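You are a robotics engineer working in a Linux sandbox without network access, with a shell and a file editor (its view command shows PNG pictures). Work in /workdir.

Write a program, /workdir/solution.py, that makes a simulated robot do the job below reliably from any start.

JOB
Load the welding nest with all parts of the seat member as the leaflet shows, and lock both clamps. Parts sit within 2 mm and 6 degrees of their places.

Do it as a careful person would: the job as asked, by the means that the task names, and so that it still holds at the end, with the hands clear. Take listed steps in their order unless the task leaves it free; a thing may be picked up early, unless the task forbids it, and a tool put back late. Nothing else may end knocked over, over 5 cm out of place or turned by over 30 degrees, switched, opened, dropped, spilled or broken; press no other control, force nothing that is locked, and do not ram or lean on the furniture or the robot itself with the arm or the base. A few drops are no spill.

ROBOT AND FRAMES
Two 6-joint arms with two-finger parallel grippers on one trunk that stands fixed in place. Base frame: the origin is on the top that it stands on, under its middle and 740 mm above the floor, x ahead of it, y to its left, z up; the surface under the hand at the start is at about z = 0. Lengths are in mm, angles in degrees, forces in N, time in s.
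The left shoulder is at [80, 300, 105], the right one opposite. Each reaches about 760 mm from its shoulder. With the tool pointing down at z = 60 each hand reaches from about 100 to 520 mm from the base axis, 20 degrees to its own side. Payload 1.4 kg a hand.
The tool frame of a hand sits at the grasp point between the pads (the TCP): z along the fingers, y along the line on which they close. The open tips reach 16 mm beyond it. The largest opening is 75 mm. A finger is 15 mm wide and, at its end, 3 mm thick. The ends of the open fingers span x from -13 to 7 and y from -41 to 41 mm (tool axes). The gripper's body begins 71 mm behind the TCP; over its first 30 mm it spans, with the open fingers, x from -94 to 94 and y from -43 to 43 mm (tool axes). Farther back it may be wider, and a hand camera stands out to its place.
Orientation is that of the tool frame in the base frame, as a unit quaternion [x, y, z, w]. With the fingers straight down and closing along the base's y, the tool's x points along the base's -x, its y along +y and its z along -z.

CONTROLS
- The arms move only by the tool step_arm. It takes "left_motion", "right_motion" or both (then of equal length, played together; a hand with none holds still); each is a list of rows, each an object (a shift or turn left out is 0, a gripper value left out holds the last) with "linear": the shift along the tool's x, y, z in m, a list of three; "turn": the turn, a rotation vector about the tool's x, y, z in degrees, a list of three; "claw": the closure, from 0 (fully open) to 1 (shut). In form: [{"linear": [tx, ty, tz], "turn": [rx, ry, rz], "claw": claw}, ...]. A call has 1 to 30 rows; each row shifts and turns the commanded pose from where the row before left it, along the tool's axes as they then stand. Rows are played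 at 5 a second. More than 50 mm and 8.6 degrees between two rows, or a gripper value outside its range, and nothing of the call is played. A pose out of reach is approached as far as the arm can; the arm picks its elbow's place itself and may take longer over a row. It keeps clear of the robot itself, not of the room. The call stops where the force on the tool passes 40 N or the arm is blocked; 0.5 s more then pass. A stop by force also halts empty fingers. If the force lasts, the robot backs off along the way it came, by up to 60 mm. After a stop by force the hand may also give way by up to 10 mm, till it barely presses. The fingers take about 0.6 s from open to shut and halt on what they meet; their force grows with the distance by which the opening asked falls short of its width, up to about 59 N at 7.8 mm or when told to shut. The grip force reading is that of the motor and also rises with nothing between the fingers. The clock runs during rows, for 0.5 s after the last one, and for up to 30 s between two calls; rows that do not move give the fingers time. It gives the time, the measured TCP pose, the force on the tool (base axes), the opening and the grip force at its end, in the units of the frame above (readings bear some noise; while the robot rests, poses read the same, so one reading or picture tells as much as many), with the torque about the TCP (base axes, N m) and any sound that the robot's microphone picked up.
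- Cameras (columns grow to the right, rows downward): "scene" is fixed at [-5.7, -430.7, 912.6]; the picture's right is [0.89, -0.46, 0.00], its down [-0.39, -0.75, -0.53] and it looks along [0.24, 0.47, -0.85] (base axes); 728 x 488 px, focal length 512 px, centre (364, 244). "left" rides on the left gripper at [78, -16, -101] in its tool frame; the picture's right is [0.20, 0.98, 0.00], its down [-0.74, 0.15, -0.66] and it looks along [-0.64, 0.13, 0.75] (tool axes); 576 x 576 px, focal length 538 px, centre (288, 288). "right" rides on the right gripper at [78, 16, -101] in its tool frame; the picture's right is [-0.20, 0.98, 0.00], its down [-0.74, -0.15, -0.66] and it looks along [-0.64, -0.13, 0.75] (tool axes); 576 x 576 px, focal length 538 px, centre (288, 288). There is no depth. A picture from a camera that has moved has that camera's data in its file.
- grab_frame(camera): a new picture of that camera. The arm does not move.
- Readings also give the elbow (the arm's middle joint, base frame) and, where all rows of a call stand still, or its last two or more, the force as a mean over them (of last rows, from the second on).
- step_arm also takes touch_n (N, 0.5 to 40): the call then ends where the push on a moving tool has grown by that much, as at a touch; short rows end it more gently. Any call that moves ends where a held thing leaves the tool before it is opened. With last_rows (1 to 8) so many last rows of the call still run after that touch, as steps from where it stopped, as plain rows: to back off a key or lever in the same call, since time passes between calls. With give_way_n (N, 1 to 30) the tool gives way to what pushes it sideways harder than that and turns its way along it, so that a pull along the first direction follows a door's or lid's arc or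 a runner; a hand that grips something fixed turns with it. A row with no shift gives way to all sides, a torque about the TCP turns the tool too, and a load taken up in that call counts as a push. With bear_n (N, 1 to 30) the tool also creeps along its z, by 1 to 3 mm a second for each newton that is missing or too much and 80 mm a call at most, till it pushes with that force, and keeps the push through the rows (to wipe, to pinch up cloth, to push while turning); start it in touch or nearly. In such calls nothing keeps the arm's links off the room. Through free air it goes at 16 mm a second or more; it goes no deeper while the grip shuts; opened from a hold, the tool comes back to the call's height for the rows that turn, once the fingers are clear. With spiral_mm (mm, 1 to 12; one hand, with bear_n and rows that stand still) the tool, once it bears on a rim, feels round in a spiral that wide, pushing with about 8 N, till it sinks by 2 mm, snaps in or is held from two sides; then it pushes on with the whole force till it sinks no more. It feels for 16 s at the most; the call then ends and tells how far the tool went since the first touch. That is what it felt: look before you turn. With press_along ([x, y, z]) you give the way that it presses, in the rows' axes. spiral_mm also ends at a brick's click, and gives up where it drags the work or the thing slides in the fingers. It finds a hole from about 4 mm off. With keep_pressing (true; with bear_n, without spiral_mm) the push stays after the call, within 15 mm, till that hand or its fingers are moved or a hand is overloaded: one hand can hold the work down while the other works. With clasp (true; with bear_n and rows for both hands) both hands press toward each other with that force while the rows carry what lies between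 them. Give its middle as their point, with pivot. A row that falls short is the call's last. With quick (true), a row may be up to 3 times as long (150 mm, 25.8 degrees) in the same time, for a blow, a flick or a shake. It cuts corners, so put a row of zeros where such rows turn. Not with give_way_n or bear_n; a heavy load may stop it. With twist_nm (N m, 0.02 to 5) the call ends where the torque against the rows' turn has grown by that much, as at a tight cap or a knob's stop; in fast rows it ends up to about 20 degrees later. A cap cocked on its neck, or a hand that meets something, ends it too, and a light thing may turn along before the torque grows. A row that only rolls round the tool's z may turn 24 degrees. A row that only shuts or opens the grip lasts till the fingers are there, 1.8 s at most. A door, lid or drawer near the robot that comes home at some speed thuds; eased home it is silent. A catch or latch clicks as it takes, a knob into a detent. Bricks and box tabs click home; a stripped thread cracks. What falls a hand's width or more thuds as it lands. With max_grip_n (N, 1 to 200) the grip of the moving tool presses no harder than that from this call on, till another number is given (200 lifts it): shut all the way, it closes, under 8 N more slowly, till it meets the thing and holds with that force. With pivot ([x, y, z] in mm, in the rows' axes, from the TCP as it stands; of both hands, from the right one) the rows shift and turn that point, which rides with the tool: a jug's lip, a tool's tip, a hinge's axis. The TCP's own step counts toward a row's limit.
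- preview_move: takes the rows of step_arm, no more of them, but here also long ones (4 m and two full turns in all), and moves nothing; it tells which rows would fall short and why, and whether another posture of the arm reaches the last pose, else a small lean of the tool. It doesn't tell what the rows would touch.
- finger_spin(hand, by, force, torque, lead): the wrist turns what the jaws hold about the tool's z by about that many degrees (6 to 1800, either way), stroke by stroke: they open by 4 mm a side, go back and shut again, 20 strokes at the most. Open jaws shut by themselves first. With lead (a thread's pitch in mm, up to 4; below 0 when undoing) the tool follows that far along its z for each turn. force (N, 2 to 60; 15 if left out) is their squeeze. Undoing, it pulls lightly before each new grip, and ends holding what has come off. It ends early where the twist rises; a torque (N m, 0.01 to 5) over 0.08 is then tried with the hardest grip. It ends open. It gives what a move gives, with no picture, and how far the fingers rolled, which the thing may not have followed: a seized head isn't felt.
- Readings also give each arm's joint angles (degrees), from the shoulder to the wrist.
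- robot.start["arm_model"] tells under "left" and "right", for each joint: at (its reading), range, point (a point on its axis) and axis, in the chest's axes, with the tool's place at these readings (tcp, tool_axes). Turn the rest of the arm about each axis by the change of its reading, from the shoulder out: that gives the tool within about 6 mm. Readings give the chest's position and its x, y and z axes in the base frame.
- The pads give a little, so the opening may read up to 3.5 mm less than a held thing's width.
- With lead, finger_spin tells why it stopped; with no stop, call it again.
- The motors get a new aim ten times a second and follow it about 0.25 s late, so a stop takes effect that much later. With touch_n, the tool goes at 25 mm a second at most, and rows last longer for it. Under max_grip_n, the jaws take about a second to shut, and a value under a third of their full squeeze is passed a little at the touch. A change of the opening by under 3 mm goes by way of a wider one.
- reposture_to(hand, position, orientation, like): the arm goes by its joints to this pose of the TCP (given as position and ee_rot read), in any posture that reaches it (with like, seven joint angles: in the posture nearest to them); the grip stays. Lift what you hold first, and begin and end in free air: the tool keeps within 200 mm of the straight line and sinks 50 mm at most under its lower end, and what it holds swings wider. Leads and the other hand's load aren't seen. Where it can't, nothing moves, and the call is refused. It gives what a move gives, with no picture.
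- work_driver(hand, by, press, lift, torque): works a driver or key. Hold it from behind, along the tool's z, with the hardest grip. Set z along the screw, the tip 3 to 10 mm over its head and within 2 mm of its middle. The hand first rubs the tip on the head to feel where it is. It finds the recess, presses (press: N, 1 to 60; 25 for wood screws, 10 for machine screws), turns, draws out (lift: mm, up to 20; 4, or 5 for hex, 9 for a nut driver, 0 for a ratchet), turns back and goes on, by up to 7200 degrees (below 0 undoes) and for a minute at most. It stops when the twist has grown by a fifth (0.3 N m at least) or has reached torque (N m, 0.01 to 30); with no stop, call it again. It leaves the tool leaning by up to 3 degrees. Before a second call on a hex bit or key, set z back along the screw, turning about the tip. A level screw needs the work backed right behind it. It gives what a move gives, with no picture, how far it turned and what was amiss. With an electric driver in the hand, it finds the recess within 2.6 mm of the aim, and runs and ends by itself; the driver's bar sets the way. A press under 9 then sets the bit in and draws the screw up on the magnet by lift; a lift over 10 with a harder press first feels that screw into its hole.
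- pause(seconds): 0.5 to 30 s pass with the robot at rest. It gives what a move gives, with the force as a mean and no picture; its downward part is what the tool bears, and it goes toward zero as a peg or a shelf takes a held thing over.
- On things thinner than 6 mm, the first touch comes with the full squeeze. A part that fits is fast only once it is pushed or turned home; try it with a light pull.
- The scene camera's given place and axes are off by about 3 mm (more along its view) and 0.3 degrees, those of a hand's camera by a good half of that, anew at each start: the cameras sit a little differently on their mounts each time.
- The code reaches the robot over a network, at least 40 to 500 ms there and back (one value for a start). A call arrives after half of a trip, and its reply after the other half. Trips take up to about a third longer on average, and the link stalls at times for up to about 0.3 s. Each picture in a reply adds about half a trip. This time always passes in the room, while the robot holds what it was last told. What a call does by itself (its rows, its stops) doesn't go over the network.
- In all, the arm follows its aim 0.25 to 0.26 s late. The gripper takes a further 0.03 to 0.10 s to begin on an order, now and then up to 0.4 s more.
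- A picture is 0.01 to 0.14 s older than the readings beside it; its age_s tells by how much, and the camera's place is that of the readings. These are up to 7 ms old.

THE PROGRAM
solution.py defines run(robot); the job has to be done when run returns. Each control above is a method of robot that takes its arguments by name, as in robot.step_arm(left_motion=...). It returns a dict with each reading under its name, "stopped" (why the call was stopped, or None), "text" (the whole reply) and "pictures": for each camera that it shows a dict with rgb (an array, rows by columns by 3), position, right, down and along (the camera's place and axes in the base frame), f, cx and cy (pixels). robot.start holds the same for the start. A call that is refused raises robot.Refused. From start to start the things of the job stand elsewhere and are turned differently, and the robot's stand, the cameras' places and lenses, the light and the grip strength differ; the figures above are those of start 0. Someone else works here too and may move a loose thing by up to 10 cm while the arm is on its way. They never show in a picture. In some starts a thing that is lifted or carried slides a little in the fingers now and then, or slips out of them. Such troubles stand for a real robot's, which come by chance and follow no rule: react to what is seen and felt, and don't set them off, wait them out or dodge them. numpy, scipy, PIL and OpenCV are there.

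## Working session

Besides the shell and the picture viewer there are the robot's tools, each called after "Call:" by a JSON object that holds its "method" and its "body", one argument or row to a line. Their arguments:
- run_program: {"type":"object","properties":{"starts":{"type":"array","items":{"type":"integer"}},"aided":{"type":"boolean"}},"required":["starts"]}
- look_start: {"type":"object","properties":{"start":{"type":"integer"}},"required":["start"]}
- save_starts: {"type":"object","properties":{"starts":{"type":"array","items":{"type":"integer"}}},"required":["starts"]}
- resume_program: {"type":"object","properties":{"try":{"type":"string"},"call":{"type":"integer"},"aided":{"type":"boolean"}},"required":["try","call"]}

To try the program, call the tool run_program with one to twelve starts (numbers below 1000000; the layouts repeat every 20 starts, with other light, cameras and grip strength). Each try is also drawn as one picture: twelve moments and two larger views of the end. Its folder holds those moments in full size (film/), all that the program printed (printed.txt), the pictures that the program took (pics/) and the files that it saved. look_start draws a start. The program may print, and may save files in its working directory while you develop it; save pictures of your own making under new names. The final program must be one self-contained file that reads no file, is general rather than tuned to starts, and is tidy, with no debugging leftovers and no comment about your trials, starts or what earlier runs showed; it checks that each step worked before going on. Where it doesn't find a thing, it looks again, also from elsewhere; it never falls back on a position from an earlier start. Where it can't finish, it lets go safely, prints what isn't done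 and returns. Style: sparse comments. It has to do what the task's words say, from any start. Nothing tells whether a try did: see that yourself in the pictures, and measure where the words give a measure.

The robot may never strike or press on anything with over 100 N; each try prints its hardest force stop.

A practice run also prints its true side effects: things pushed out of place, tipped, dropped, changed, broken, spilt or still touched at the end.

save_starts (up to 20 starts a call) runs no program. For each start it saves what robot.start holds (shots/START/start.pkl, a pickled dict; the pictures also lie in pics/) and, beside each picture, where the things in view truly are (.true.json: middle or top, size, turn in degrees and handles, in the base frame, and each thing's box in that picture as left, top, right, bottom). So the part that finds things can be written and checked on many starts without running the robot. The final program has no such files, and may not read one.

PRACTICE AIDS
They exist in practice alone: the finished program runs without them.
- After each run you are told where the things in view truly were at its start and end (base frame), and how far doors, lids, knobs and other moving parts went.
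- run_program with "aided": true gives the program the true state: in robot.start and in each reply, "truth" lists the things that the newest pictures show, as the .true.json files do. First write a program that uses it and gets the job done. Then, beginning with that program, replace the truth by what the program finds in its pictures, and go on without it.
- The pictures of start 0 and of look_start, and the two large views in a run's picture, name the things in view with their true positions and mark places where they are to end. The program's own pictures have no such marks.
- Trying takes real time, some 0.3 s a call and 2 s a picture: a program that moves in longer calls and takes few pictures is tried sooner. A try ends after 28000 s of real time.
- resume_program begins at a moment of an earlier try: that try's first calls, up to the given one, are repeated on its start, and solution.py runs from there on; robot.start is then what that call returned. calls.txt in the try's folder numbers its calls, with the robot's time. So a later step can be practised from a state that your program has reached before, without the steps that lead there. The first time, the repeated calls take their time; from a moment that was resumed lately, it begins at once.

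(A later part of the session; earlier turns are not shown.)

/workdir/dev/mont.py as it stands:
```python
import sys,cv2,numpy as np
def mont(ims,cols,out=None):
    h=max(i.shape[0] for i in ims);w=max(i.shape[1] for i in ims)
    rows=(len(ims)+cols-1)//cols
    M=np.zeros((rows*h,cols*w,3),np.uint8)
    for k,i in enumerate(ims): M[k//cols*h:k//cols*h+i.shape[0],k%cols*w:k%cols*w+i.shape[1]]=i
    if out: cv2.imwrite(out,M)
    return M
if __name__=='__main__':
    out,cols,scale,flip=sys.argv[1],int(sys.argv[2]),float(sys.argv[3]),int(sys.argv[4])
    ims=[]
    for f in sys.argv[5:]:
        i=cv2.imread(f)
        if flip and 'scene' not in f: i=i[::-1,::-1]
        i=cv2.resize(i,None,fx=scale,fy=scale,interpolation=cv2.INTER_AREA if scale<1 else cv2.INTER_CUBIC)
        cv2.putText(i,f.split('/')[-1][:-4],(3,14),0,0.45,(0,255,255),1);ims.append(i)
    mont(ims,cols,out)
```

```bash
cd /workdir; cat src/i_job.py
```

```text
# ---------------------------------------------------------------- handling parts

class Grasp:
    """A tool pose in a part's frame, good at each of the turns. Only a square grasp is meant for loading."""

    def __init__(self, pose, width, cost, headroom, turns=(np.eye(4),), square=False):
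        self.pose, self.width, self.cost, self.headroom = pose, width, cost, headroom
        self.turns, self.square = turns, square
        self.opening, self.least = min(75, width + 22), max(0.3, width * 0.65)


def finger_tips(T, width):
    return apply(T, [(x, s * width / 2, z) for x, z in ((7, 16), (-7, 16), (-13, 9), (-31, -14)) for s in (-1, 1)])


@functools.lru_cache(None)
def grasps(kind):
    """The ways to take an upright part."""
    turns = {BRACKET: (0, 90, 180, 270), NUT: (0, 15, 30, 45)}.get(kind, (0,))
    rolls = (0, 7, -7, 14, -14, 22, -22)[:{NUT: 3, TUBE: 5}.get(kind)]
    pitches = (0, 8, -8, 16, -16, 24, -24, 32, -32, 38, -38, 44, -44)
    places = {STIFFENER: (0, 25, -25), CHANNEL: (0, 30, -30, 60, -60), PRESSING: (0, 25, -25, 50, -50)}.get(kind, (0,))
    shallows = (0, 9) if kind is TUBE else (0,)
    found = []
    for turn, roll, pitch, along, shallow in itertools.product(turns, rolls, pitches, places, shallows):
        skew = turn % kind.period % 180
        width = kind.width if not skew else 2 if kind is BRACKET else 22
        cost = (pitch / 13) ** 2 + abs(roll) / (1 if kind is NUT else 2) + 6 * bool(skew) + abs(along) / 5 + shallow / 2
        T = shift(along, 0, shallow) @ frame(rz(turn) @ rx(roll) @ ry(-pitch) @ DOWN, kind.hold)
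        floor = max(2, kind.tips + shallow - width * math.sin(math.radians(abs(roll))))
        T = back(T, (finger_tips(T, width)[:, 2].min() - floor) / T[2, 2])
        headroom = (floor - kind.body.high[2] - 8) / T[2, 2]
        found.append(Grasp(T, width, cost, headroom, kind.turns, not (skew or roll or along or shallow)))
    return sorted(found, key=lambda grasp: grasp.cost)


def stances(kind, tool, width):
    """Poses in which a part held so can be let go on the table, each with its price, the cheapest first."""
    found, hand = [], make_hand(width + 12, 0)
    for top, regrasps, most in kind.rests:
        R = rot(swivel(top, UP))
        lean = swivel(R @ tool[:3, 2], -UP)
        for tilt in np.linspace(0, min(most, norm(lean)), 2 + most // 10)[:None if norm(lean) > 35 else 1]:
            if norm(lean) - tilt < 75:
                pose = kind.grounded(rot(tilt * unit(lean)) @ R)
                fall = max(0, 1.5 - lowest(hand, pose @ tool))
                if fall < 3:
                    price = 70 * regrasps + tilt / 2 + 4 * fall + max(0, norm(lean) - tilt - 40) / 3
                    found.append((price, up(pose, fall)))
    return sorted(found, key=lambda stance: stance[0])


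@functools.lru_cache(None)
def pinches(kind, top, height):
    """The ways to take a tumbled part that has this direction up and its origin at this height."""
    found, pose = [], frame(rot(swivel(top, UP)), (0, 0, height))
    cloud = apply(pose, kind.body.cloud)
    pitches = (0, 12, -12, 24, -24, 32, -32, 38, -38, 44, -44)
    for (hold, axis, width), side, pitch, depth in itertools.product(kind.pinches, (1, -1), pitches, (10, 4)):
        y = side * pose[:3, :3] @ axis
        if abs(y[2]) > (0.55 if kind is TUBE else 0.75):
            continue
        x = unit(np.cross(UP, y))
        T = back(frame(np.c_[x, y, np.cross(x, y)] @ ry(pitch), apply(pose, hold)), 16 - depth)
        short = max(0, (finger_tips(T, width + 12)[:, 2].min() - 1.5) / T[2, 2])
        T = back(T, short)
        if depth - short < 1.5 or make_hand(width + 12, 0).distance(apply(inv(T), cloud)).min() < 2:
            continue
        for price, _ in stances(kind, inv(pose) @ T, width)[:1]:
            leverage = kind.mass * norm(apply(pose, hold)[:2] - apply(pose, kind.middle)[:2])
            headroom = min(55, (finger_tips(T, width)[:, 2].min() - cloud[:, 2].max() - 8) / T[2, 2])
            cost = price + (pitch / 13) ** 2 + 25 * abs(y[2]) + 10 - depth + short + leverage
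            found.append(Grasp(inv(pose) @ T, width, cost, headroom))
    return found


class Job(Bench):
    def table_effort(self, room, T, grasp):
        """The effort of working on the table with the tool at T, and how far to open the fingers for it."""
        options, shunned = [], sum(40 for failed in self.failures if norm(gap(failed, T)) < 22)
        for opening in (grasp.opening, grasp.width + 12):
            hand = make_hand(opening, room.arm.sign, grasp.width)
            effort = room.effort([T, back(T, grasp.headroom)], back(T, 65), hand)
            options.append((effort + shunned + 3 * len(options), opening))
            if effort < 8:
                break
        return least(options)

    def take(self, room, pose, grasp):
        """The least effort of a grasp over its turns, and that turn."""
        return least((self.table_effort(room, pose @ turn @ grasp.pose, grasp)[0], turn) for turn in grasp.turns)

    def give(self, room, kind, seat, tool):
        """The least effort of loading a part held so, and its pose in the nest.

        A tube's tilt is hard to see from above or from the side, and a long part hides the nest from a low camera."""
        def effort(T):
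            hand = make_hand(kind.width + 6, room.arm.sign)
            return room.effort([T, up(T, kind.rise + 5)], up(T, PIN_TOP + 22 - seat[2, 3]), hand)

        slant = norm(swivel((tool @ MOUNTS[room.arm.side])[:3, 2], -UP))
        blind = 130 * (kind is TUBE and not 21 < slant < 72) + 40 * (kind in (PRESSING, BRACKET) and slant > 68)
        return least((blind + effort(self.nest.pose() @ seat @ turn @ tool), seat @ turn) for turn in kind.turns)

    def gives(self, kind, seat):
        """The least effort of loading a part, and by how much it is harder with each arm and square grasp."""
        efforts = {}
        for room in (self.room(arm) for arm in self.arms):
            for grasp in grasps(kind):
                if grasp.square:
                    efforts[room.arm, grasp] = self.give(room, kind, seat, grasp.pose)[0] / 2 + grasp.cost
        easiest = min(efforts.values())
        if math.isinf(easiest):
            raise Trouble(f'the place of the {kind.name} is out of reach')
        return easiest, {way: effort - easiest for way, effort in efforts.items()}

    def plan(self, part, pose, gives, detour=30, limit=math.inf):
        """The effort, arm, grasp and turn with which to pick up a part, for the nest or else for a stop."""
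        best, rooms = (limit, None, None, None), {arm: self.room(arm, part) for arm in self.arms}
        if upright(pose):
            ways = [(min(gives.get((arm, grasp), math.inf), detour + grasp.cost), arm, grasp)
                    for arm in self.arms for grasp in grasps(part.kind)]
        else:
            choice = pinches(part.kind, tuple(pose[2, :3].round(2)), round(pose[2, 3], 1))
            cheapest = min((grasp.cost for grasp in choice), default=0)
            ways = [(grasp.cost - cheapest, arm, grasp) for arm in self.arms for grasp in choice]
        for cost, arm, grasp in sorted(ways, key=lambda way: way[0]):
            if cost + 1 >= best[0]:
                break
            effort, turn = self.take(rooms[arm], pose, grasp)
            best = least([best, (cost + effort, arm, grasp, turn)])
        return best

    def choose_stop(self, arm, gives):
        """Where and how to put the held part down so that it comes nearer to being loaded."""
        part, room, best = arm.held, self.room(arm), (math.inf, None)
        kind, tool, loader = part.kind, inv(part.local()), min(gives, key=gives.get, default=[arm])[0]
        for price, stance in stances(kind, tool, arm.grasp.width):
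            if price + 20 > best[0]:
                break
            grasp = Grasp(stance @ tool, arm.grasp.width, 0, arm.grasp.headroom, kind.turns)
            for count, (risk, pose) in enumerate(self.free_places(part, arm, loader)):
                effort, turn = self.take(room, pose, grasp)
                if price + effort + risk < best[0]:
                    stop = pose @ turn @ stance
                    onward = self.plan(part, kind.resting(stop)[0], gives, math.inf, 200)[0] if gives else 0
                    best = least([best, (price + effort + risk + onward, stop)])
                if best[0] < price + 8 + count or count > 80:
                    break
        if best[1] is None:
            raise Trouble(f'no room to put the {kind.name} down')
        return best[1]

    def free_places(self, part, first, second):
        """Poses on the table with the risk that it is not bare there, the handiest for both arms first."""
        cloud = self.room(first, part).cloud
        cloud = cloud[cloud[:, 2] < 200]
        grid = np.array(list(itertools.product(range(100, 520, 20), range(-660, 661, 20))), float)
        gaps = cKDTree(cloud[:, :2]).query(grid)[0]
        tall = cKDTree(cloud[cloud[:, 2] > 50, :2]).query(grid)[0]
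        risks = cv2.blur(np.where(self.area, 200.0 * (self.doubt > 0), 2000), (30, 30))
        cost = sum(((norm(grid - arm.base[:2], 1) - 300) / 60) ** 2 for arm in (first, second))
        cost += 250 / (gaps + 1) + 400 / (tall + 1) + norm(grid - part.pose()[:2, 3], 1) / 300
        cost += value_at(risks, grid, 2000) / 10
        tried = []
        for x, y in grid[np.argsort(cost)][:500]:
            for yaw in range(0, part.kind.period, 30):
                pose = frame(rz(yaw), (x, y, 0))
                flat = apply(inv(pose), cloud * (1, 1, 0) + (0, 0, 5))
                fresh = all(norm(np.subtract((x, y, 2 * yaw), old)) > 55 for old in tried)
                if fresh and part.kind.hull.distance(flat).min() > 18:
                    tried.append((x, y, 2 * yaw))
                    yield value_at(risks, apply(pose, part.kind.core), 2000).mean(), pose

    def sight(self, arm, part):
        view = self.look(arm.side)
        self.see_nest(view)
        count, share = self.in_sight(view, part)
        if count > 25:
            score = self.observe(view, part).score
            part.score = score if share > 0.6 or count > 120 else max(score, part.score)
        if part.score < 0.52:
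            self.forget(part)
            raise Trouble(f'the {part.kind.name} is not where it was')

    def fetch(self, kind, gives):
        """Pick up the handiest loose part of a kind."""
        self.search(lambda: not any(map(self.short_of, self.fallen or KINDS)), 8)
        if kind in self.fallen and self.short_of(kind):
            self.rummage(kind)
        if not self.loose(kind):
            self.doubt, self.phantoms = self.doubt + 0.1 * self.odds, []
            self.fallen.setdefault(kind, self.backdrop)
            self.search(lambda: self.loose(kind), 25)
        if not self.loose(kind):
            raise Trouble(f'no {kind.name} is to be found')
        best = (math.inf, None)
        raised = [part for part in self.loose(kind) if part.raised()]
        for part in raised or sorted(self.loose(kind), key=lambda part: -part.score)[:len(kind.seats)]:
            best = least([best, (*self.plan(part, part.pose(), gives, limit=best[0]), part)])
        if best[1] is None:
            self.forget(part)
            raise Trouble(f'the {kind.name} cannot be grasped')
        effort, arm, grasp, turn, part = best
        self.align(arm)
        self.park(self.other(arm))
        expected = part.pose()
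        opening = self.table_effort(self.room(arm, part), expected @ turn @ grasp.pose, grasp)[1]
        self.travel(arm, arm.joints_near(back(expected @ turn @ grasp.pose, 65)), opening)
        arm.open_to(opening)
        part.loosen(on_table(6, 4))
        part.score = 0.0
        self.review(self.look(arm.side))
        now, opening = self.table_effort(self.room(arm, part), part.pose() @ turn @ grasp.pose, grasp)
        if part not in self.parts or norm(gap(expected, part.pose())) > 30 or now > effort + 15:
            raise Trouble(f'the {kind.name} is not where it was')
        self.failures.append(part.pose() @ turn @ grasp.pose)
        self.pick(arm, part, turn, grasp, opening)
        self.failures.pop()

    def pick(self, arm, part, turn, grasp, opening):
        kind = part.kind

        def goal(distance):
            return back(part.pose() @ turn @ grasp.pose, distance)

        def settle(distance, tolerance, limit):
            if arm.settle(goal(distance), tolerance) > limit + stretch(arm.q) / 6:
                raise Trouble(f'the way to the {kind.name} is blocked')

        arm.open_to(opening)
        for distance, tolerance in ((grasp.headroom, 2.5), (3, 1.5)):
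            arm.move(goal(distance), 15)
            settle(distance, tolerance, 6)
            self.sight(arm, part)
        settle(0, *(0.8, 3) if kind is NUT else (1.2, 4.5))
        self.doubt_levers(arm, 15)
        local, raised = inv(arm.pose()) @ part.pose() @ turn, part.raised()
        local = shift(0, -apply(local @ grasp.pose, (0, 0, 0))[1], 0) @ local
        if not grasp.square:
            arm.shut(7)
        arm.shut()
        if not max(0.3, grasp.width - 6) < arm.width < grasp.width + (3 if grasp.square else 12):
            arm.open_to(opening)
            self.fallen[kind] = self.backdrop
            raise Trouble(f'the fingers missed the {kind.name}')
        part.put(local, [1.5, 0.7, 1.5, 1, 2.5, 2] if grasp.square else [3, 3, 3, 8, 8, 10], arm)
        arm.held, arm.load, arm.grasp, arm.tried = part, kind.mass, grasp, None
        if raised:
            arm.move(up(arm.pose(), max(20, PIN_TOP + 15 - part.cloud()[:, 2].min())), 8)
        else:
            arm.follow(self.room(arm).way_out(), 17)
        self.observe(self.look(arm.side), part)
        self.look('scene')

    def check_hold(self, arm):
        """Measure how the part lies in the fingers, in which it may have slid; False if it is not seen."""
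        part, view = arm.held, self.look(arm.side)
        local, others = part.local(), self.bodies(part)
        self.see_nest(view)
        fit = locate(view, part.body, part.pose(), IN_HAND, others)
        for scale in (1, 2):
            slides = scale * np.diag([6 + part.kind.reach / 6, 0, 6, 0, 12, 0])
            ways = np.array([100 * gap(local, nudge(np.eye(4), slide / 100) @ local) for slide in slides])
            wide = ways.T @ ways + np.diag(IN_HAND ** 2) * scale ** 4
            far = locate(view, part.body, part.pose(), wide, others, tries=5000 * scale ** 2, keep=5)
            slide = gap(part.pose(), far.pose)
            merit = far.score * min(1, far.count / (fit.count + 1)) ** 0.5
            merit -= 0.015 * slide @ np.linalg.solve(wide, slide)
            if far.score > 0.52 and merit > fit.score + 0.03:
                fit, local = far, inv(arm.pose()) @ far.pose
            if fit.score > 0.47:
                if part.kind.apart(part.local(), local) > 5 + part.kind.reach / 20:
                    print(f'The {part.kind.name} has slid in the fingers.')
                part.put(local, IN_HAND, arm)
                self.observe(view, part, 0.4, start=fit.pose)
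                return True
        return False

    def let_go(self, arm, width, seat=None):
        part, pose = arm.held, arm.held.pose()
        arm.held, arm.load = None, 0.0
        part.seat, part.sure = seat, False
        if seat is None:
            pose, tilt = part.kind.resting(pose)
            part.put(pose, on_table(3, 3) * (1 + tilt / 30))
        else:
            part.put(seat, PLAY, self.nest)
        self.dress_nest()
        arm.open_to(width)

    def set_down(self, arm, pose):
        part = arm.held
        self.travel(arm, arm.joints_near(up(back(pose @ inv(part.local()), 35), 25)))
        seen = self.check_hold(arm)
        T = pose @ inv(part.local())
        arm.move(up(T, 8), 15)
        arm.settle(up(T, 6), 2.5, apply(part.local(), part.kind.hull.points))
        arm.move(up(T, -1), 5)
        self.let_go(arm, self.table_effort(self.room(arm), T, arm.grasp)[1])
        if not seen:
            self.forget(part)
        arm.move(back(T, 65))

    def insert(self, arm, seat):
        part = arm.held
        kind = part.kind

        def goal(height):
            shy = np.interp(height - kind.rise, (8, 16), (0, -3))
            return self.nest.pose() @ shift(shy, 0, height) @ seat @ inv(part.local())

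        def holes():
            return apply(part.local(), kind.holes)

        def heights():
            return (apply(inv(self.nest.pose() @ seat) @ part.pose(), kind.holes) - kind.holes)[:, 2]

        def bottom():
            """The stiffener is let go before the fingers can wedge between the channel's walls."""
            tips = apply(inv(part.local()), make_hand(kind.width, arm.sign).points)[:, 2].min()
            return max(0, 20 - tips) if kind is STIFFENER else 0

        def check():
            seen = self.check_hold(arm)
            if not seen or bottom() > 12 or any(arm.joints(goal(level), 0.5) is None for level in (0, kind.rise)):
                raise Trouble(f'the {kind.name} lies awkwardly in the fingers')

        self.travel(arm, arm.joints_near(goal(PIN_TOP + 22 - seat[2, 3])))
        check()
        for _ in range(4):
            arm.follow([arm.joints_near(goal(kind.rise + above)) for above in (18, 9)], 12)
            arm.settle(goal(kind.rise + 7), 2.0, holes())
            check()
            arm.settle(goal(kind.rise + 4), 0.9, holes(), 10)
            level = kind.rise + 4
            while bottom() + 1 < heights().mean() < level + 8 and level > bottom() - 5:
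                level -= 4 if level > kind.rise - 12 else np.clip(level - bottom(), 3, 10)
                arm.move(goal(level), 8)
            self.check_hold(arm)
            if np.abs(heights()).max() < bottom() + 4.5:
                return
            arm.move(up(arm.pose(), kind.rise + 6 - heights().min()), 12)
        raise Trouble(f'the {kind.name} does not go onto the pins')

    def leave_nest(self, arm, height):
        """Rise with the hand leaning away from the clamps' pads."""
        tips = frame(self.nest.pose()[:3, :3], apply(arm.pose(), (0, 0, 8)))
        path = [tips @ frame(ry(-4), (x, 0, z)) for x, z in ((-1, 14), (-3, 28), (-10, height))]
        arm.follow([arm.joints_near(T @ inv(tips) @ arm.pose()) for T in path], 12)

    def check_seat(self, part, *views):
        """See that a loaded part sits in its place. If not, it counts as loose again."""
        seat, askew = part.seat, Fit(None, 0.6)
        for view in itertools.chain(views, self.views_of(self.aligned or self.arms, part.cloud())):
            self.dress_nest(part)
            self.see_nest(view)
            part.put(seat, PLAY, self.nest)
            if self.in_sight(view, part)[0] > 20:
                seen = self.observe(view, part).score > 0.5
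                part.sure = seen and part.kind.apart(seat, part.local()) < 3.5 + part.kind.reach / 50
                if not part.sure:
                    above = up(part.pose(), 10)
                    fit = locate(view, part.body, above, (4, 4, 12, 6, 6, 6), self.bodies(part), tries=8000)
                    askew = max(askew, fit, key=lambda fit: fit.score)
            self.dress_nest()
            if part.sure:
                return
        part.seat = None
        self.fallen[part.kind] = self.backdrop
        self.dress_nest()
        if askew.pose is None:
            self.forget(part)
        else:
            part.put(askew.pose, PLAY)
        raise Trouble(f'the {part.kind.name} does not sit in its place')

    def deliver(self, arm, seat, easiest, gives):
        """Load the held part if it is well held for that, else put it down for another grasp."""
        part, kind = arm.held, arm.held.kind
        square = max(abs((part.local() @ turn)[1, 1]) for turn in kind.turns) > 0.985
        effort, target = self.give(self.room(arm), kind, seat, inv(part.local()))
        if not square or arm.tried is seat or self.ajar() or effort / 2 > easiest + 50:
            self.set_down(arm, self.choose_stop(arm, gives))
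            return
        arm.tried = seat
        self.insert(arm, target)
        self.let_go(arm, kind.width + 8, seat)
        self.leave_nest(arm, PIN_TOP + 15 - seat[2, 3])
        self.check_seat(part, self.look(arm.side))

    def ajar(self):
        return [clamp for clamp in self.clamps if clamp.angle < Clamp.OPEN]

    def recover(self):
        """Get the hands clear after a step went wrong. A part lost over its place may have fallen into it."""
        for arm in self.arms:
            self.doubt_levers(arm, 70)
            with contextlib.suppress(Trouble):
                if arm.held:
                    arm.play([{}] * 5)
            with contextlib.suppress(Trouble):
                if arm.lost():
                    part = arm.held
                    over = arm.tried is not None and norm((self.nest.pose() @ arm.tried - part.pose())[:2, 3]) < 25
                    self.fallen[part.kind] = self.backdrop
                    self.let_go(arm, arm.width + 14, arm.tried if over else None)
                    if not over:
                        self.forget(part)
                if arm.adrift and (arm.held or arm.tried is not None):
                    arm.move(up(arm.pose(), 30), 10)
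                elif arm.adrift or arm.pose()[2, 3] < 65:
                    arm.move(back(arm.pose(), 45), 15)

    def persist(self, step, done, tries):
        trouble = Trouble('too many tries')
        for _ in range(tries):
            try:
                step()
            except (Trouble, np.linalg.LinAlgError) as error:
                print(f'Trying again: {error}.')
                trouble = Trouble(error)
                self.recover()
            if done():
                return
        raise trouble

    def load(self, kind, seat):
        easiest, gives = self.gives(kind, seat)

        def seated():
            return [part for part in self.parts if part.seat is seat]

        def step():
            self.check_levers()
            if self.holding():
                self.deliver(self.holding()[0], seat, easiest, gives)
            elif seated():
                self.check_seat(seated()[0])
            elif not self.ajar():
                self.fetch(kind, gives)
            elif self.ajar()[0].sure:
                self.turn_lever(self.ajar()[0], Clamp.OPEN)

        self.persist(step, lambda: any(part.sure for part in seated()), 24)

    def swing(self, clamp, point, width, goal, grip):
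        """Take a lever at this point of it and turn it to the angle goal."""
        def tool(angle, pitch):
            return self.nest.pose() @ frame(ry(-pitch) @ DOWN, apply(clamp.at(angle), point))

        def effort(room, angle, pitch):
            T = tool(angle, pitch)
            return room.effort([T], back(T, 50), make_hand(width + 20, room.arm.sign))

        self.dress_nest(clamp)
        rooms = [self.room(arm) for arm in self.arms]
        self.dress_nest()
        pitches, sweep = range(-16, 49, 8), clamp.angle - goal
        efforts = {room: [[effort(room, angle, p) for p in pitches] for angle in (clamp.angle, goal)] for room in rooms}
        tilt = np.clip(sweep, -24, 24)
        cost, arm, first, last = least((a + b + abs(q - p - tilt) / 4 + (p / 20) ** 2, room.arm, p, q)
                                       for room, (starts, ends) in efforts.items()
                                       for a, p in zip(starts, pitches) for b, q in zip(ends, pitches))
        if math.isinf(cost):
            raise Trouble(f'the {clamp.name} is out of reach')
        self.park(self.other(arm))
        self.travel(arm, arm.joints_near(back(tool(clamp.angle, first), 50)), width + 20)
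        arm.open_to(width + 20)
        self.see_lever(self.look(arm.side), clamp)
        if abs(clamp.angle - goal - sweep) > 12:
            raise Trouble(f'the {clamp.name} has moved')
        clamp.sure = False
        for distance, tolerance in ((30, 3), (0, 2)):
            arm.move(back(tool(clamp.angle, first), distance), 15)
            arm.settle(back(tool(clamp.angle, first), distance), tolerance)
        try:
            arm.shut(grip)
            if abs(arm.width - width) > 5:
                raise Trouble(f'the fingers missed the {clamp.name}')
            arc = np.linspace((clamp.angle, first), (goal, last), 2 + int(abs(sweep) / 3))[1:]
            arm.follow([arm.joints_near(tool(angle, pitch)) for angle, pitch in arc], 8)
            clamp.angle = np.clip(goal, Clamp.SHUT, Clamp.OPEN)
            self.dress_nest()
        finally:
            arm.open_to(width + 20)
            arm.move(back(arm.pose(), 50))
        self.see_lever(self.look(arm.side), clamp)

    def turn_lever(self, clamp, goal):
        """The handle can be reached only near the shut end, so the rest of the way goes by the clamp's arm."""
        if goal == Clamp.SHUT and clamp.angle < 45:
            self.swing(clamp, (0, 0, 78), 18, -12, 200)
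        elif clamp.angle < 22:
            self.swing(clamp, (0, 0, 78), 18, 40, 200)
        else:
            self.swing(clamp, (-78, 0, 0), 11, 28 if goal == Clamp.SHUT else 104, 8)

    def lock(self):
        def unlocked():
            return [clamp for clamp in self.clamps if clamp.angle > 5]

        def step():
            self.check_levers()
            if unlocked():
                self.turn_lever(unlocked()[0], Clamp.SHUT)
                for clamp in self.clamps:
                    clamp.sure &= bool(unlocked())

        self.persist(step, lambda: not unlocked() and all(clamp.sure for clamp in self.clamps), 16)

    def survey(self):
        for arm in self.arms:
            self.find_fingers(arm)
        self.review(self.look('scene'))
        for arm in self.arms:
            self.park(arm)
        self.search(lambda: self.nest.base is not None, 12)
        if self.nest.base is None:
            raise Trouble('the nest is not to be found')

    def work(self):
        self.survey()
        for kind in KINDS:
            for seat in kind.seats:
                self.load(kind, seat)
            self.fallen.clear()
        self.lock()

    def withdraw(self):
        """Put down what is held and get the hands clear."""
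        for _, arm in itertools.product(range(3), self.arms):
            try:
                if arm.held:
                    self.set_down(arm, self.choose_stop(arm, {}))
                arm.open_to(max(arm.width, 30))
                self.park(arm)
            except Trouble:
                self.recover()

    def undone(self):
        loaded = [part.kind for part in self.parts if part.sure]
        missing = [f'{len(kind.seats) - loaded.count(kind)} x {kind.name} not loaded'
                   for kind in KINDS if loaded.count(kind) < len(kind.seats)]
        return missing + [f'{clamp.name} not seen locked' for clamp in self.clamps if clamp.angle > 5 or not clamp.sure]


def run(robot):
    job = Job(robot)
    try:
        job.work()
        print('All parts are loaded and both clamps are locked.')
    except Trouble as trouble:
        print(f'Not finished, as {trouble}: {", ".join(job.undone())}.')
    job.withdraw()
```

```bash
cd /workdir; cat src/h_cell.py
```

```text
# ---------------------------------------------------------------- the bench

IN_HAND = np.array([1.2, 0.4, 1.8, 0.6, 2.5, 0.8])
PLAY = np.array([1.0, 1.0, 1.5, 0.7, 0.7, 1.5])


def upright(T):
    return T[2, 2] > 0.995


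class Part(Thing):
    """A loose part's spread is in the table's axes, however it lies. An upright tube's spin is left alone."""

    def __init__(self, estimate, kind):
        super().__init__(estimate, kind.body, None, np.zeros(6))
        self.kind, self.seat, self.score, self.sure = kind, None, 0.0, False
        self.lie, self.free = np.eye(4), np.ones(6)

    def put(self, pose, spread, parent=None):
        self.lie = np.eye(4) if parent else frame(pose[:3, :3]) @ shift(*np.negative(self.kind.middle))
        self.free[5] = self.kind is not TUBE or not upright(self.lie)
        super().put(pose @ inv(self.lie), self.free * spread, parent)

    def loosen(self, spread):
        super().loosen(self.free * spread)

    def local(self):
        return super().local() @ self.lie

    def raised(self):
        return self.cloud()[:, 2].min() > 8

    def overlaps(self, kind, pose):
        between = inv(self.pose()) @ pose
        return min(self.kind.hull.distance(apply(between, kind.core)).min(),
                   kind.hull.distance(apply(inv(between), self.kind.core)).min()) < 0


class Clamp(Thing):
    OPEN, SHUT = 98, -3

    def __init__(self, nest, name, y, colour):
        self.name, self.y, self.angle, self.sure = name, y, self.OPEN, False
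        super().__init__(nest.estimate, make_lever(colour), self.at(self.angle), np.zeros(6), nest)

    def at(self, angle):
        return frame(ry(angle), (72, self.y, 93))


class Bench:
    """The arms, the cameras and what is known of the things. Doubt marks where unknown things may lie.

    Fallen holds the kinds of which a part may have tumbled, each with how the scene looked before."""

    LOOKOUTS = ((-7, 21, 85), (15, -4, 85), (38, -38, 85))
    WRISTS = ((0, 0), (-25, 0), (25, 0), (-20, -80), (20, 80))

    def __init__(self, robot):
        self.robot, self.estimate = robot, Estimate()
        self.arms = [Arm(robot, side, self.estimate) for side in ('left', 'right')]
        self.cameras = {arm.side: Thing(self.estimate, None, MOUNTS[arm.side], np.zeros(6), arm) for arm in self.arms}
        self.cameras['scene'] = Thing(self.estimate, None, View(robot.start['pictures']['scene']).pose,
                                      [3, 3, 10, 0.3, 0.3, 0.3])
        self.nest, self.leaflet = (Thing(self.estimate, body, None, np.zeros(6)) for body in (NEST, LEAFLET))
        self.clamps = [Clamp(self.nest, 'red clamp', 54, RED), Clamp(self.nest, 'orange clamp', -54, ORANGE)]
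        self.parts, self.phantoms, self.failures, self.aligned = [], [], [], []
        self.fallen, self.backdrop = {}, np.nan
        reach = np.min([norm(GROUND[..., :2] - arm.base[:2], 2) for arm in self.arms], 0)
        self.odds = np.interp(reach, (80, 120, 560, 680), (0, 1, 1, 0)) * np.interp(GROUND[..., 0], (-20, 60), (0, 1))
        self.area, self.doubt = True, self.odds.copy()
        self.dress_nest()

    def dress_nest(self, without=None):
        """Model the nest with its levers and the parts that sit in it."""
        self.nest.body = NEST
        for clamp in self.clamps:
            if clamp is not without:
                self.nest.body = self.nest.body.joined(clamp.body, clamp.at(clamp.angle))
        for part in self.parts:
            if part.seat is not None and part is not without:
                self.nest.body = self.nest.body.joined(part.body, part.seat)

    def things(self, *without):
        apart = [part for part in self.parts if part.seat is None]
        return [thing for thing in [self.nest, self.leaflet, *apart] if thing.base is not None and thing not in without]

    def bodies(self, *without):
        return [(thing.body, thing.pose()) for thing in self.things(*without)]

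    def loose(self, *kinds):
        return [part for part in self.parts if part.parent is None and part.kind in (kinds or KINDS)]

    def room(self, arm, *without, now=False):
        other = self.other(arm)
        q = other.q if now else self.parking(other)
        clouds = [thing.cloud() for thing in self.things(arm.held, other.held, *without)]
        clouds += [capsule_cloud(a, b, radius + 8) for a, b, radius in [*TRUNK, other.column(), *other.links(q)]]
        clouds += [either.plate(8, 58) for either in self.arms]
        return Room(arm, [*clouds, apply(other.pose(q), make_hand(75, other.sign).cloud[::5])])

    def other(self, arm):
        return self.arms[arm is self.arms[0]]

    def holding(self):
        return [arm for arm in self.arms if arm.held]

    def parking(self, arm):
        return np.r_[arm.sign * 100, PARKED]

    def park(self, arm):
        if np.abs(arm.q - self.parking(arm)).max() > 6:
            self.travel(arm, self.parking(arm))

    def travel(self, arm, goal, opening=75):
        if goal is None:
            raise Trouble('out of reach')
        if arm.width > opening + 3:
            arm.open_to(opening)
        arm.follow(self.room(arm, now=True).route(goal, arm.hand()), 28 if arm.held else 40)
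        arm.anchor()

    def look(self, name):
        camera = self.cameras[name]
        view = View(self.robot.grab_frame(camera=name)['pictures'][name])
        if camera.parent:
            camera.parent.reckon(view.pose @ inv(MOUNTS[name]))
        view.camera, view.pose = camera, camera.pose()
        for capsule in TRUNK:
            view.cover(capsule_cloud(*capsule))
        for arm in self.arms:
            own = arm.side == name
            hand = make_fingers(round(arm.width)) if own else make_hand(round(arm.width), arm.sign)
            for solid in hand.solids:
                view.cover(apply(arm.pose(), solid.points), 5)
            if own:
                view.blind[500:] = True
            for a, b, radius in [] if own else arm.links():
                view.cover(capsule_cloud(a, b, radius + 8))
            view.cover(capsule_cloud(*arm.column()))
            view.cover(arm.plate())
        if not camera.parent:
            fine = details(view)
            self.backdrop = np.where(np.isnan(fine), self.backdrop, fine)
        return view

    def observe(self, view, thing, least=0.5, **search):
        return self.estimate.observe(view, view.camera, thing, self.bodies(thing), least, **search)

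    def find_fingers(self, arm):
        """Measure how the hand's camera sits on its mount."""
        view = View(self.robot.grab_frame(camera=arm.side)['pictures'][arm.side], MOUNTS[arm.side])
        view.blind[400:] = True
        fit = locate(view, make_fingers(round(arm.width)), np.eye(4), [1.5, 1.5, 1.5, 0.1, 0.1, 0.1])
        self.cameras[arm.side].base = inv(fit.pose) @ MOUNTS[arm.side]

    def in_sight(self, view, thing):
        outline = Outline(view, thing.body, thing.pose(), self.bodies(thing))
        return len(outline), len(outline) / outline.possible

    def gone(self, view, thing):
        fit = locate(view, thing.body, thing.pose(), on_table(6, 2), self.bodies(thing), tries=300)
        return fit.share > 0.5 and fit.score < 0.45

    def see_nest(self, view):
        return self.in_sight(view, self.nest)[0] > 60 and self.observe(view, self.nest, 0.42).score >= 0.42

    def admit(self, view, thing, fit):
        if fit.score > 0.55:
            thing.put(frame(rz(yaw_of(fit.pose)), fit.pose[:3, 3] * (1, 1, 0)), on_table(12, 3))
            self.observe(view, thing, 0.42, start=fit.pose)

    def take_in(self, kind, pose, score, spread):
        part = Part(self.estimate, kind)
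        propped = norm(gap(pose, kind.resting(pose)[0])) > 1
        part.put(pose, [spread, spread, 4, 6, 6, 6] if propped else on_table(spread, 3))
        part.score = score
        self.parts.append(part)
        return part

    def forget(self, part):
        self.parts.remove(part)
        self.doubt += self.area * 3 * np.exp(-(norm(GROUND - part.pose()[:3, 3] * (1, 1, 0), 2) / 120) ** 2)

    def review(self, view):
        """Check the things on the table against a view, and take in new ones."""
        close = view.camera.parent is not None
        if self.nest.base is None:
            self.admit(view, self.nest, Chart(view, []).nest(self.nest.body))
            if self.nest.base is None:
                return
            away = norm(GROUND - self.nest.pose()[:3, 3], 2)
            self.area = away < 620
            self.odds = self.odds * np.interp(away, (250, 620), (1.5, 0.2)) * self.area
            self.doubt = self.odds.copy()
        else:
            self.see_nest(view)
        if not close and (self.leaflet.base is None or self.gone(view, self.leaflet)):
            self.admit(view, self.leaflet, Chart(view, self.bodies(self.leaflet)).leaflet())
        for part in sorted(self.loose(), key=lambda part: -part.kind.mass):
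            count, share = self.in_sight(view, part)
            steep = norm(part.pose()[:3, 3] - view.pose[:3, 3]) < 2.3 * view.pose[2, 3]
            if (share > 0.35 or count > 120) and steep and (close or upright(part.pose()) and not part.raised()):
                score = self.observe(view, part).score
                if score > 0.5:
                    part.score = score
                elif share > 0.7 or count > 120:
                    self.forget(part)
                    self.phantoms += [part] * close
        chart = Chart(view, self.bodies(*self.loose()), self.area, self.fallen if close else ())
        for kind, fit in chart.parts():
            pose = kind.settled(fit.pose) if kind in chart.fallen else kind.resting(fit.pose)[0]
            rivals = [part for part in self.loose() if part.overlaps(kind, pose)]
            phantoms = [] if close else self.phantoms
            known = any(p.kind is kind and kind.apart(p.pose(), pose) < 12 for p in rivals + phantoms)
            if not known and all(fit.score > p.score + 0.03 and (close or upright(p.pose())) for p in rivals):
                before, self.parts = self.parts, [part for part in self.parts if part not in rivals]
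                part = self.take_in(kind, pose, fit.score, 12)
                if self.observe(view, part, 0.42, start=fit.pose).score < 0.42:
                    self.parts = before
        self.doubt *= chart.materials != TABLE
        odd = cv2.blur(np.isin(chart.materials, (STEEL, YELLOW)).astype(np.float32), (41, 41))
        self.doubt += 4 * np.minimum(odd, 0.25) * self.doubt * (self.doubt < 2)

    def best_lookout(self, arms, points, weights, visited=()):
        """The arm and posture from which a hand's camera sees the most of these points, and which it sees."""
        options, fixed = [], self.bodies(*self.loose())
        view = View(self.robot.start['pictures']['left'])
        for arm, swing, posture, wrist in itertools.product(arms, range(-135, 136, 15), self.LOOKOUTS, self.WRISTS):
            q = np.r_[swing, posture, wrist]
            view.pose = arm.pose(q) @ MOUNTS[arm.side]
            pixels = view.project(points)
            seen = (np.abs(pixels - (288, 130)) < (255, 100)).all(1)
            seen |= (np.abs(pixels - 288) < (0 if arm.held else 110, 200)).all(1)
            seen[seen] = view.cast(pixels[seen], fixed)[0] > (points[seen] - view.pose[:3, 3]) @ view.pose[:3, 2] - 10
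            clear = seen * np.interp(norm(points - view.pose[:3, 3], 1) / view.pose[2, 3], (1.9, 2.2, 4), (1, 0.1, 0))
            options.append((clear @ weights, arm, q, clear))
        for gain, arm, q, clear in sorted(options, key=lambda option: -option[0]):
            hand = arm.hand() if arm.held else make_hand(75, arm.sign)
            if all(norm(q - old) > 20 for old in visited) and min(self.room(arm).clearance(q, hand)) > 30:
                return arm, q, clear
        raise Trouble('no place to look from')

    def look_from(self, arm, q):
        self.park(self.other(arm))
        self.travel(arm, q)
        if not arm.held:
            arm.open_to(75)
        return self.look(arm.side)

    def views_of(self, arms, points, count=3):
        """Views of these points, each from a new place."""
        weights, visited = np.ones(len(points)), []
        for _ in range(count):
            arm, q, clear = self.best_lookout(arms, points, weights, visited)
            weights *= 1 - 0.7 * clear
            visited.append(q)
            yield self.look_from(arm, q)

    def align(self, arm):
        """Before an arm's first work, learn its errors from views of the nest."""
        if arm not in self.aligned and any(map(self.see_nest, self.views_of([arm], self.nest.cloud()[::10]))):
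            self.aligned.append(arm)

    def see_lever(self, view, clamp):
        """Measure how far a clamp is open. A surprising angle counts as sure only once it is seen again."""
        self.dress_nest(clamp)
        self.see_nest(view)
        for angle in sorted([clamp.angle, *range(5, 100, 15)], key=lambda angle: abs(angle - clamp.angle)):
            clamp.put(clamp.at(angle), [0.3, 0.3, 0.3, 0.1, 6, 0.1], self.nest)
            if self.in_sight(view, clamp)[0] > 25 and self.observe(view, clamp, 0.55).score >= 0.55:
                angle = rotvec(clamp.local()[:3, :3])[1]
                clamp.sure = abs(angle - clamp.angle) < 25
                clamp.angle = Clamp.OPEN if angle > 92 else max(angle, Clamp.SHUT)
                break
        self.dress_nest()

    def check_levers(self):
        """Look at the levers that a hand may have moved."""
        doubtful = [clamp for clamp in self.clamps if not clamp.sure]
        if doubtful:
            points = [apply(self.nest.pose() @ c.at(angle), c.body.cloud[::20])
                      for c in doubtful for angle in (c.angle, 45)]
            for view in self.views_of(self.holding() or self.aligned or self.arms, np.vstack(points)):
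                for clamp in doubtful:
                    self.see_lever(view, clamp)
                doubtful = [clamp for clamp in doubtful if not clamp.sure]
                if not doubtful:
                    break

    def doubt_levers(self, arm, within):
        for clamp in self.clamps:
            lever = apply(inv(arm.pose()) @ self.nest.pose() @ clamp.at(clamp.angle), clamp.body.cloud)
            clamp.sure &= arm.hand().distance(lever).min() > within

    def search(self, done, looks):
        """Look over the table, and then from wherever the most doubt can be cleared, until done."""
        self.review(self.look('scene'))
        for count in range(looks):
            if done():
                break
            doubt = cv2.blur(self.doubt, (10, 10))[5::10, 5::10]
            arm, q, clear = self.best_lookout(self.arms, GROUND[5::10, 5::10][doubt > 0.05], doubt[doubt > 0.05])
            if clear @ doubt[doubt > 0.05] < 25 / looks:
                break
            if self.nest.base is not None:
                self.align(arm)
            left = np.ones_like(doubt)
            left[doubt > 0.05] -= 0.85 * clear
            self.doubt *= np.kron(left, np.ones((10, 10)))
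            self.review(self.look_from(arm, q))
            if not done() and count % 3 == 0:
                self.review(self.look('scene'))

    def changes(self, before):
        """Where the scene has changed other than to bare table, the largest change first."""
        view = self.look('scene')
        changed = np.nan_to_num(np.abs(self.backdrop - before)).max(2) > 0.1
        covered = cv2.blur((self.doubt > 0).astype(np.float32), (11, 11))
        for cells in blobs(cv2.dilate(changed.view(np.uint8), np.ones((7, 7))), 9):
            pixel = cells.mean(0)[None, ::-1]
            ray = view.rays(pixel)[0]
            depth = min(view.cast(pixel, self.bodies())[0][0], -view.pose[2, 3] / ray[2])
            point = view.pose[:3, 3] + ray * (depth - 12)
            if value_at(covered, point[None], 0)[0] > 0.15:
                yield point

    def short_of(self, kind):
        return sum(part.kind is kind for part in self.parts) < len(kind.seats)

    def rummage(self, kind):
        """Look closely for a part that fell onto or against something."""
        for arm in self.arms:
            self.park(arm)
        for point in list(self.changes(self.fallen[kind]))[:5]:
            alike = [part.pose() for part in self.parts if part.kind is kind]
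            if self.short_of(kind) and all(kind.hull.distance(apply(inv(T), [point]))[0] > 10 for T in alike):
                views = []
                for view in self.views_of(self.arms, capsule_cloud(point, point, 10 + kind.reach / 2), 4):
                    self.review(view)
                    views.append(unexplained(view, self.bodies()))
                pose = scour(views, kind, point, self.bodies()) if self.short_of(kind) else None
                if pose is not None:
                    self.take_in(kind, kind.settled(pose), 0.75, 3)
```

View /workdir/runs/033_start524/film.png

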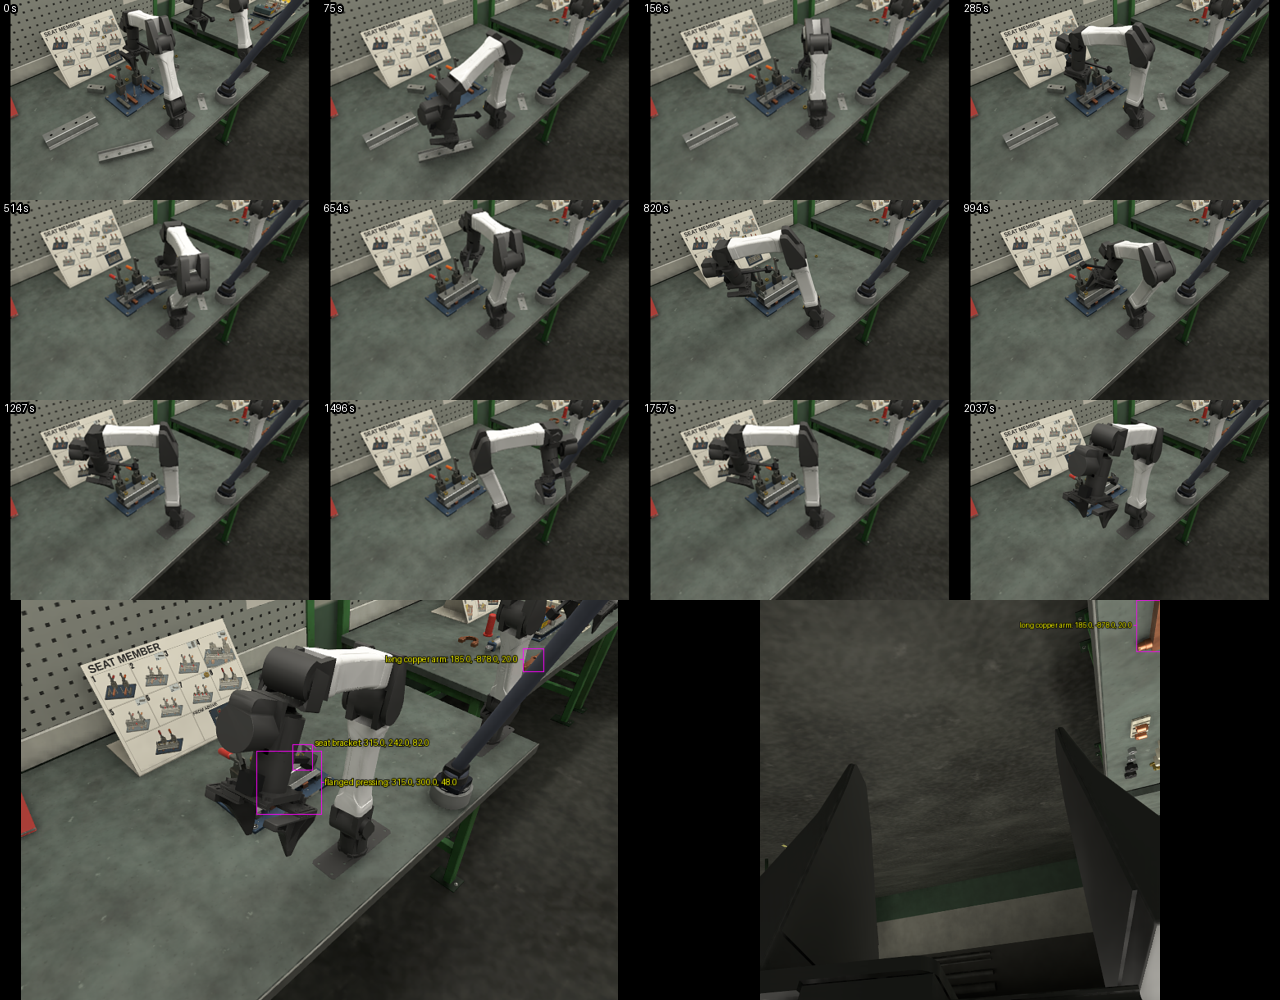

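```bash
cd /workdir; tail -330 runs/033_start524/calls.txt | cut -c1-110 | awk 'NR%1==0' | head -120; ls runs/033_start524/pics | tail -5
```

```text
488 1014.5 s step_arm
489 1014.8 s grab_frame
490 1016.5 s step_arm
491 1018.0 s step_arm
492 1019.5 s step_arm
493 1022.9 s step_arm
494 1023.3 s grab_frame
495 1023.9 s grab_frame
496 1036.3 s step_arm
497 1040.0 s step_arm
498 1041.0 s reposture_to
499 1041.4 s grab_frame
500 1044.1 s step_arm
501 1045.6 s step_arm
502 1046.1 s grab_frame
503 1048.2 s step_arm
504 1049.6 s step_arm
505 1051.2 s step_arm
506 1052.6 s step_arm
507 1054.0 s step_arm
508 1055.3 s step_arm
509 1056.6 s step_arm
510 1057.8 s step_arm
511 1059.1 s step_arm
512 1061.2 s step_arm
513 1061.5 s grab_frame
514 1063.6 s step_arm
515 1066.5 s step_arm
516 1066.9 s grab_frame
517 1068.4 s grab_frame
518 1081.8 s step_arm
519 1082.8 s reposture_to
520 1084.2 s step_arm
521 1084.6 s grab_frame
522 1087.7 s step_arm
523 1089.1 s step_arm
524 1089.4 s grab_frame
525 1093.9 s step_arm
526 1095.4 s step_arm
527 1096.9 s step_arm
528 1098.3 s step_arm
529 1099.8 s step_arm
530 1101.3 s step_arm
531 1102.8 s step_arm
532 1104.3 s step_arm
533 1105.8 s step_arm
534 1107.2 s step_arm
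535 1108.7 s step_arm
536 1111.6 s step_arm
537 1116.1 s step_arm
538 1117.1 s reposture_to
539 1118.6 s step_arm
540 1119.0 s grab_frame
541 1124.0 s step_arm
542 1125.0 s reposture_to
543 1125.5 s grab_frame
544 1128.9 s step_arm
545 1130.1 s reposture_to
546 1130.5 s grab_frame
547 1131.8 s grab_frame
548 1140.0 s step_arm
549 1148.8 s step_arm
550 1150.2 s step_arm
551 1151.3 s reposture_to
552 1151.7 s grab_frame
553 1159.2 s step_arm
554 1160.3 s reposture_to
555 1161.7 s step_arm
556 1162.1 s grab_frame
557 1167.3 s step_arm
558 1168.4 s reposture_to
559 1168.8 s grab_frame
560 1172.4 s step_arm
561 1173.4 s reposture_to
562 1173.7 s grab_frame
563 1182.5 s step_arm
564 1183.8 s step_arm
565 1184.8 s reposture_to
566 1185.2 s grab_frame
567 1197.2 s step_arm
568 1199.9 s step_arm
569 1201.0 s reposture_to
570 1201.3 s grab_frame
571 1210.3 s step_arm
572 1212.1 s step_arm
573 1213.2 s reposture_to
574 1213.6 s grab_frame
575 1222.0 s step_arm
576 1224.3 s step_arm
577 1225.4 s reposture_to
578 1225.8 s grab_frame
579 1240.5 s step_arm
580 1245.0 s step_arm
581 1246.0 s reposture_to
582 1246.4 s grab_frame
583 1255.3 s step_arm
584 1257.2 s step_arm
585 1258.3 s reposture_to
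586 1258.6 s grab_frame
587 1267.0 s step_arm
588 1269.3 s step_arm
589 1270.4 s reposture_to
590 1270.7 s grab_frame
591 1285.1 s step_arm
592 1287.2 s step_arm
593 1288.2 s reposture_to
594 1288.5 s grab_frame
595 1297.4 s step_arm
596 1299.3 s step_arm
597 1300.4 s reposture_to
598 1300.7 s grab_frame
599 1309.1 s step_arm
600 1311.4 s step_arm
601 1312.4 s reposture_to
602 1312.7 s grab_frame
603 1327.4 s step_arm
604 1332.1 s step_arm
605 1333.2 s reposture_to
606 1333.5 s grab_frame
607 1342.5 s step_arm
861_left.png
865_left.json
865_left.png
869_left.json
869_left.png
```

```bash
cd /workdir; cat dev/crop.py; ls runs/033_start524/pics | grep png | tr '\n' ' '; sed -n 1,5p runs/033_start524/calls.txt; tail -32 runs/033_start524/calls.txt
```

```text
"""crop.py cols size run:call[-call] ... ; centre crops of overlays"""
import sys,glob,cv2
from mont import mont
cols,size=int(sys.argv[1]),int(sys.argv[2]);ims=[]
for a in sys.argv[3:]:
    run,c=a.split(':');r,s=run.split('_');lo,hi=(c.split('-')*2)[:2] if '-' in c else (c,c)
    for f in sorted(glob.glob(f'/workdir/runs/{int(r):03d}_start{s}/ov/*.jpg'),key=lambda f:int(f.split('/')[-1][:-4])):
        n=int(f.split('/')[-1][:-4])
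        if int(lo)<=n<=int(hi):
            im=cv2.imread(f);top=im[:18,:].copy()
            if size>0 and im.shape[0]==576: im=im[330-size//2:330+size//2,288-size//2:288+size//2].copy();im[:18]=top[:,:im.shape[1]]
            else: k=abs(size)/im.shape[1];im=cv2.resize(im,None,fx=k,fy=k,interpolation=cv2.INTER_AREA);im[:18]=top[:,:im.shape[1]]
            ims.append(im)
mont(ims,cols,'/workdir/tmp/m.png')
000_left.png 000_right.png 000_scene.png 001_left.png 002_right.png 003_scene.png 010_scene.png 015_right.png 016_scene.png 024_left.png 028_left.png 029_scene.png 033_left.png 038_left.png 042_left.png 044_left.png 051_left.png 052_scene.png 056_left.png 060_left.png 076_left.png 079_left.png 080_scene.png 086_left.png 088_left.png 091_left.png 101_left.png 102_scene.png 105_left.png 107_left.png 125_left.png 128_left.png 129_scene.png 133_left.png 137_left.png 142_left.png 148_left.png 149_scene.png 152_left.png 156_left.png 170_left.png 173_left.png 174_scene.png 178_left.png 181_left.png 186_left.png 198_left.png 199_scene.png 202_left.png 205_left.png 210_left.png 214_left.png 217_left.png 224_left.png 227_left.png 233_left.png 236_left.png 240_left.png 241_scene.png 245_left.png 248_left.png 254_left.png 261_left.png 262_scene.png 265_left.png 270_left.png 274_left.png 279_left.png 282_left.png 294_left.png 298_left.png 303_left.png 307_left.png 310_left.png 311_scene.png 315_left.png 317_left.png 323_left.png 334_left.png 335_scene.png 338_left.png 342_left.png 345_left.png 350_left.png 352_left.png 361_left.png 364_left.png 368_left.png 372_left.png 375_left.png 376_scene.png 380_left.png 382_left.png 384_left.png 390_left.png 391_scene.png 394_left.png 398_left.png 401_left.png 404_left.png 406_left.png 419_left.png 422_left.png 427_left.png 431_left.png 434_left.png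 435_scene.png 439_left.png 441_left.png 443_left.png 449_left.png 450_scene.png 453_left.png 457_left.png 461_left.png 463_left.png 474_left.png 477_left.png 478_scene.png 484_left.png 489_left.png 495_left.png 502_left.png 504_scene.png 507_left.png 511_left.png 520_left.png 523_left.png 524_scene.png 529_left.png 531_left.png 533_left.png 538_left.png 539_scene.png 543_left.png 546_left.png 557_left.png 560_left.png 561_scene.png 565_left.png 568_left.png 584_left.png 588_left.png 591_left.png 592_scene.png 597_left.png 601_left.png 604_left.png 607_left.png 611_left.png 616_left.png 620_left.png 624_left.png 628_left.png 632_left.png 637_left.png 641_left.png 645_left.png 649_left.png 653_left.png 658_left.png 662_left.png 666_left.png 670_left.png 674_left.png 679_left.png 683_left.png 687_left.png 691_left.png 695_left.png 699_left.png 704_left.png 708_left.png 712_left.png 716_left.png 720_left.png 724_left.png 729_left.png 733_left.png 737_left.png 741_left.png 745_left.png 749_left.png 753_left.png 758_left.png 762_left.png 766_left.png 770_left.png 774_left.png 778_left.png 782_left.png 787_left.png 791_left.png 795_left.png 799_left.png 803_left.png 807_left.png 811_left.png 816_left.png 820_left.png 824_left.png 828_left.png 832_left.png 836_left.png 840_left.png 844_left.png 849_left.png 853_left.png 857_left.png 861_left.png 865_left.png 869_left.png 1 0.3 s grab_frame
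2 1.1 s grab_frame
3 1.8 s grab_frame
4 10.3 s step_arm
5 11.3 s reposture_to
786 1935.2 s grab_frame
787 1943.4 s step_arm
788 1945.2 s step_arm
789 1946.3 s reposture_to
790 1946.6 s grab_frame
791 1954.9 s step_arm
792 1957.2 s step_arm
793 1958.3 s reposture_to
794 1958.7 s grab_frame
795 1970.3 s step_arm
796 1972.9 s step_arm
797 1974.0 s reposture_to
798 1974.3 s grab_frame
799 1982.8 s step_arm
800 1984.8 s step_arm
801 1985.9 s reposture_to
802 1986.3 s grab_frame
803 1994.6 s step_arm
804 1996.8 s step_arm
805 1998.0 s reposture_to
806 1998.3 s grab_frame
807 2009.4 s step_arm
808 2012.1 s step_arm
809 2013.2 s reposture_to
810 2013.5 s grab_frame
811 2022.3 s step_arm
812 2024.2 s step_arm
813 2025.2 s reposture_to
814 2025.6 s grab_frame
815 2032.9 s step_arm
816 2036.0 s step_arm
817 2037.0 s reposture_to
```

```bash
cd /workdir; cat > dev/pm.py <<'E'
"""pm.py cols size run_start lo-hi [cam]; montage of the raw pictures"""
import sys,glob,cv2
from mont import mont
cols,size=int(sys.argv[1]),int(sys.argv[2]);r,s=sys.argv[3].split('_');lo,hi=map(int,sys.argv[4].split('-'));ims=[]
for f in sorted(glob.glob(f'/workdir/runs/{int(r):03d}_start{s}/pics/*.png'),key=lambda f:int(f.split('/')[-1].split('_')[0])):
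    b=f.split('/')[-1];n=int(b.split('_')[0])
    if lo<=n<=hi and (len(sys.argv)<6 or sys.argv[5] in b):
        im=cv2.imread(f);k=size/im.shape[1];im=cv2.resize(im,None,fx=k,fy=k,interpolation=cv2.INTER_AREA)
        cv2.putText(im,b[:-4],(3,14),0,0.5,(0,255,255),1);ims.append(im)
mont(ims,cols,'/workdir/tmp/m.png')
E
python3 dev/pm.py 4 400 33_524 565-653
```

```text
(no output)
```

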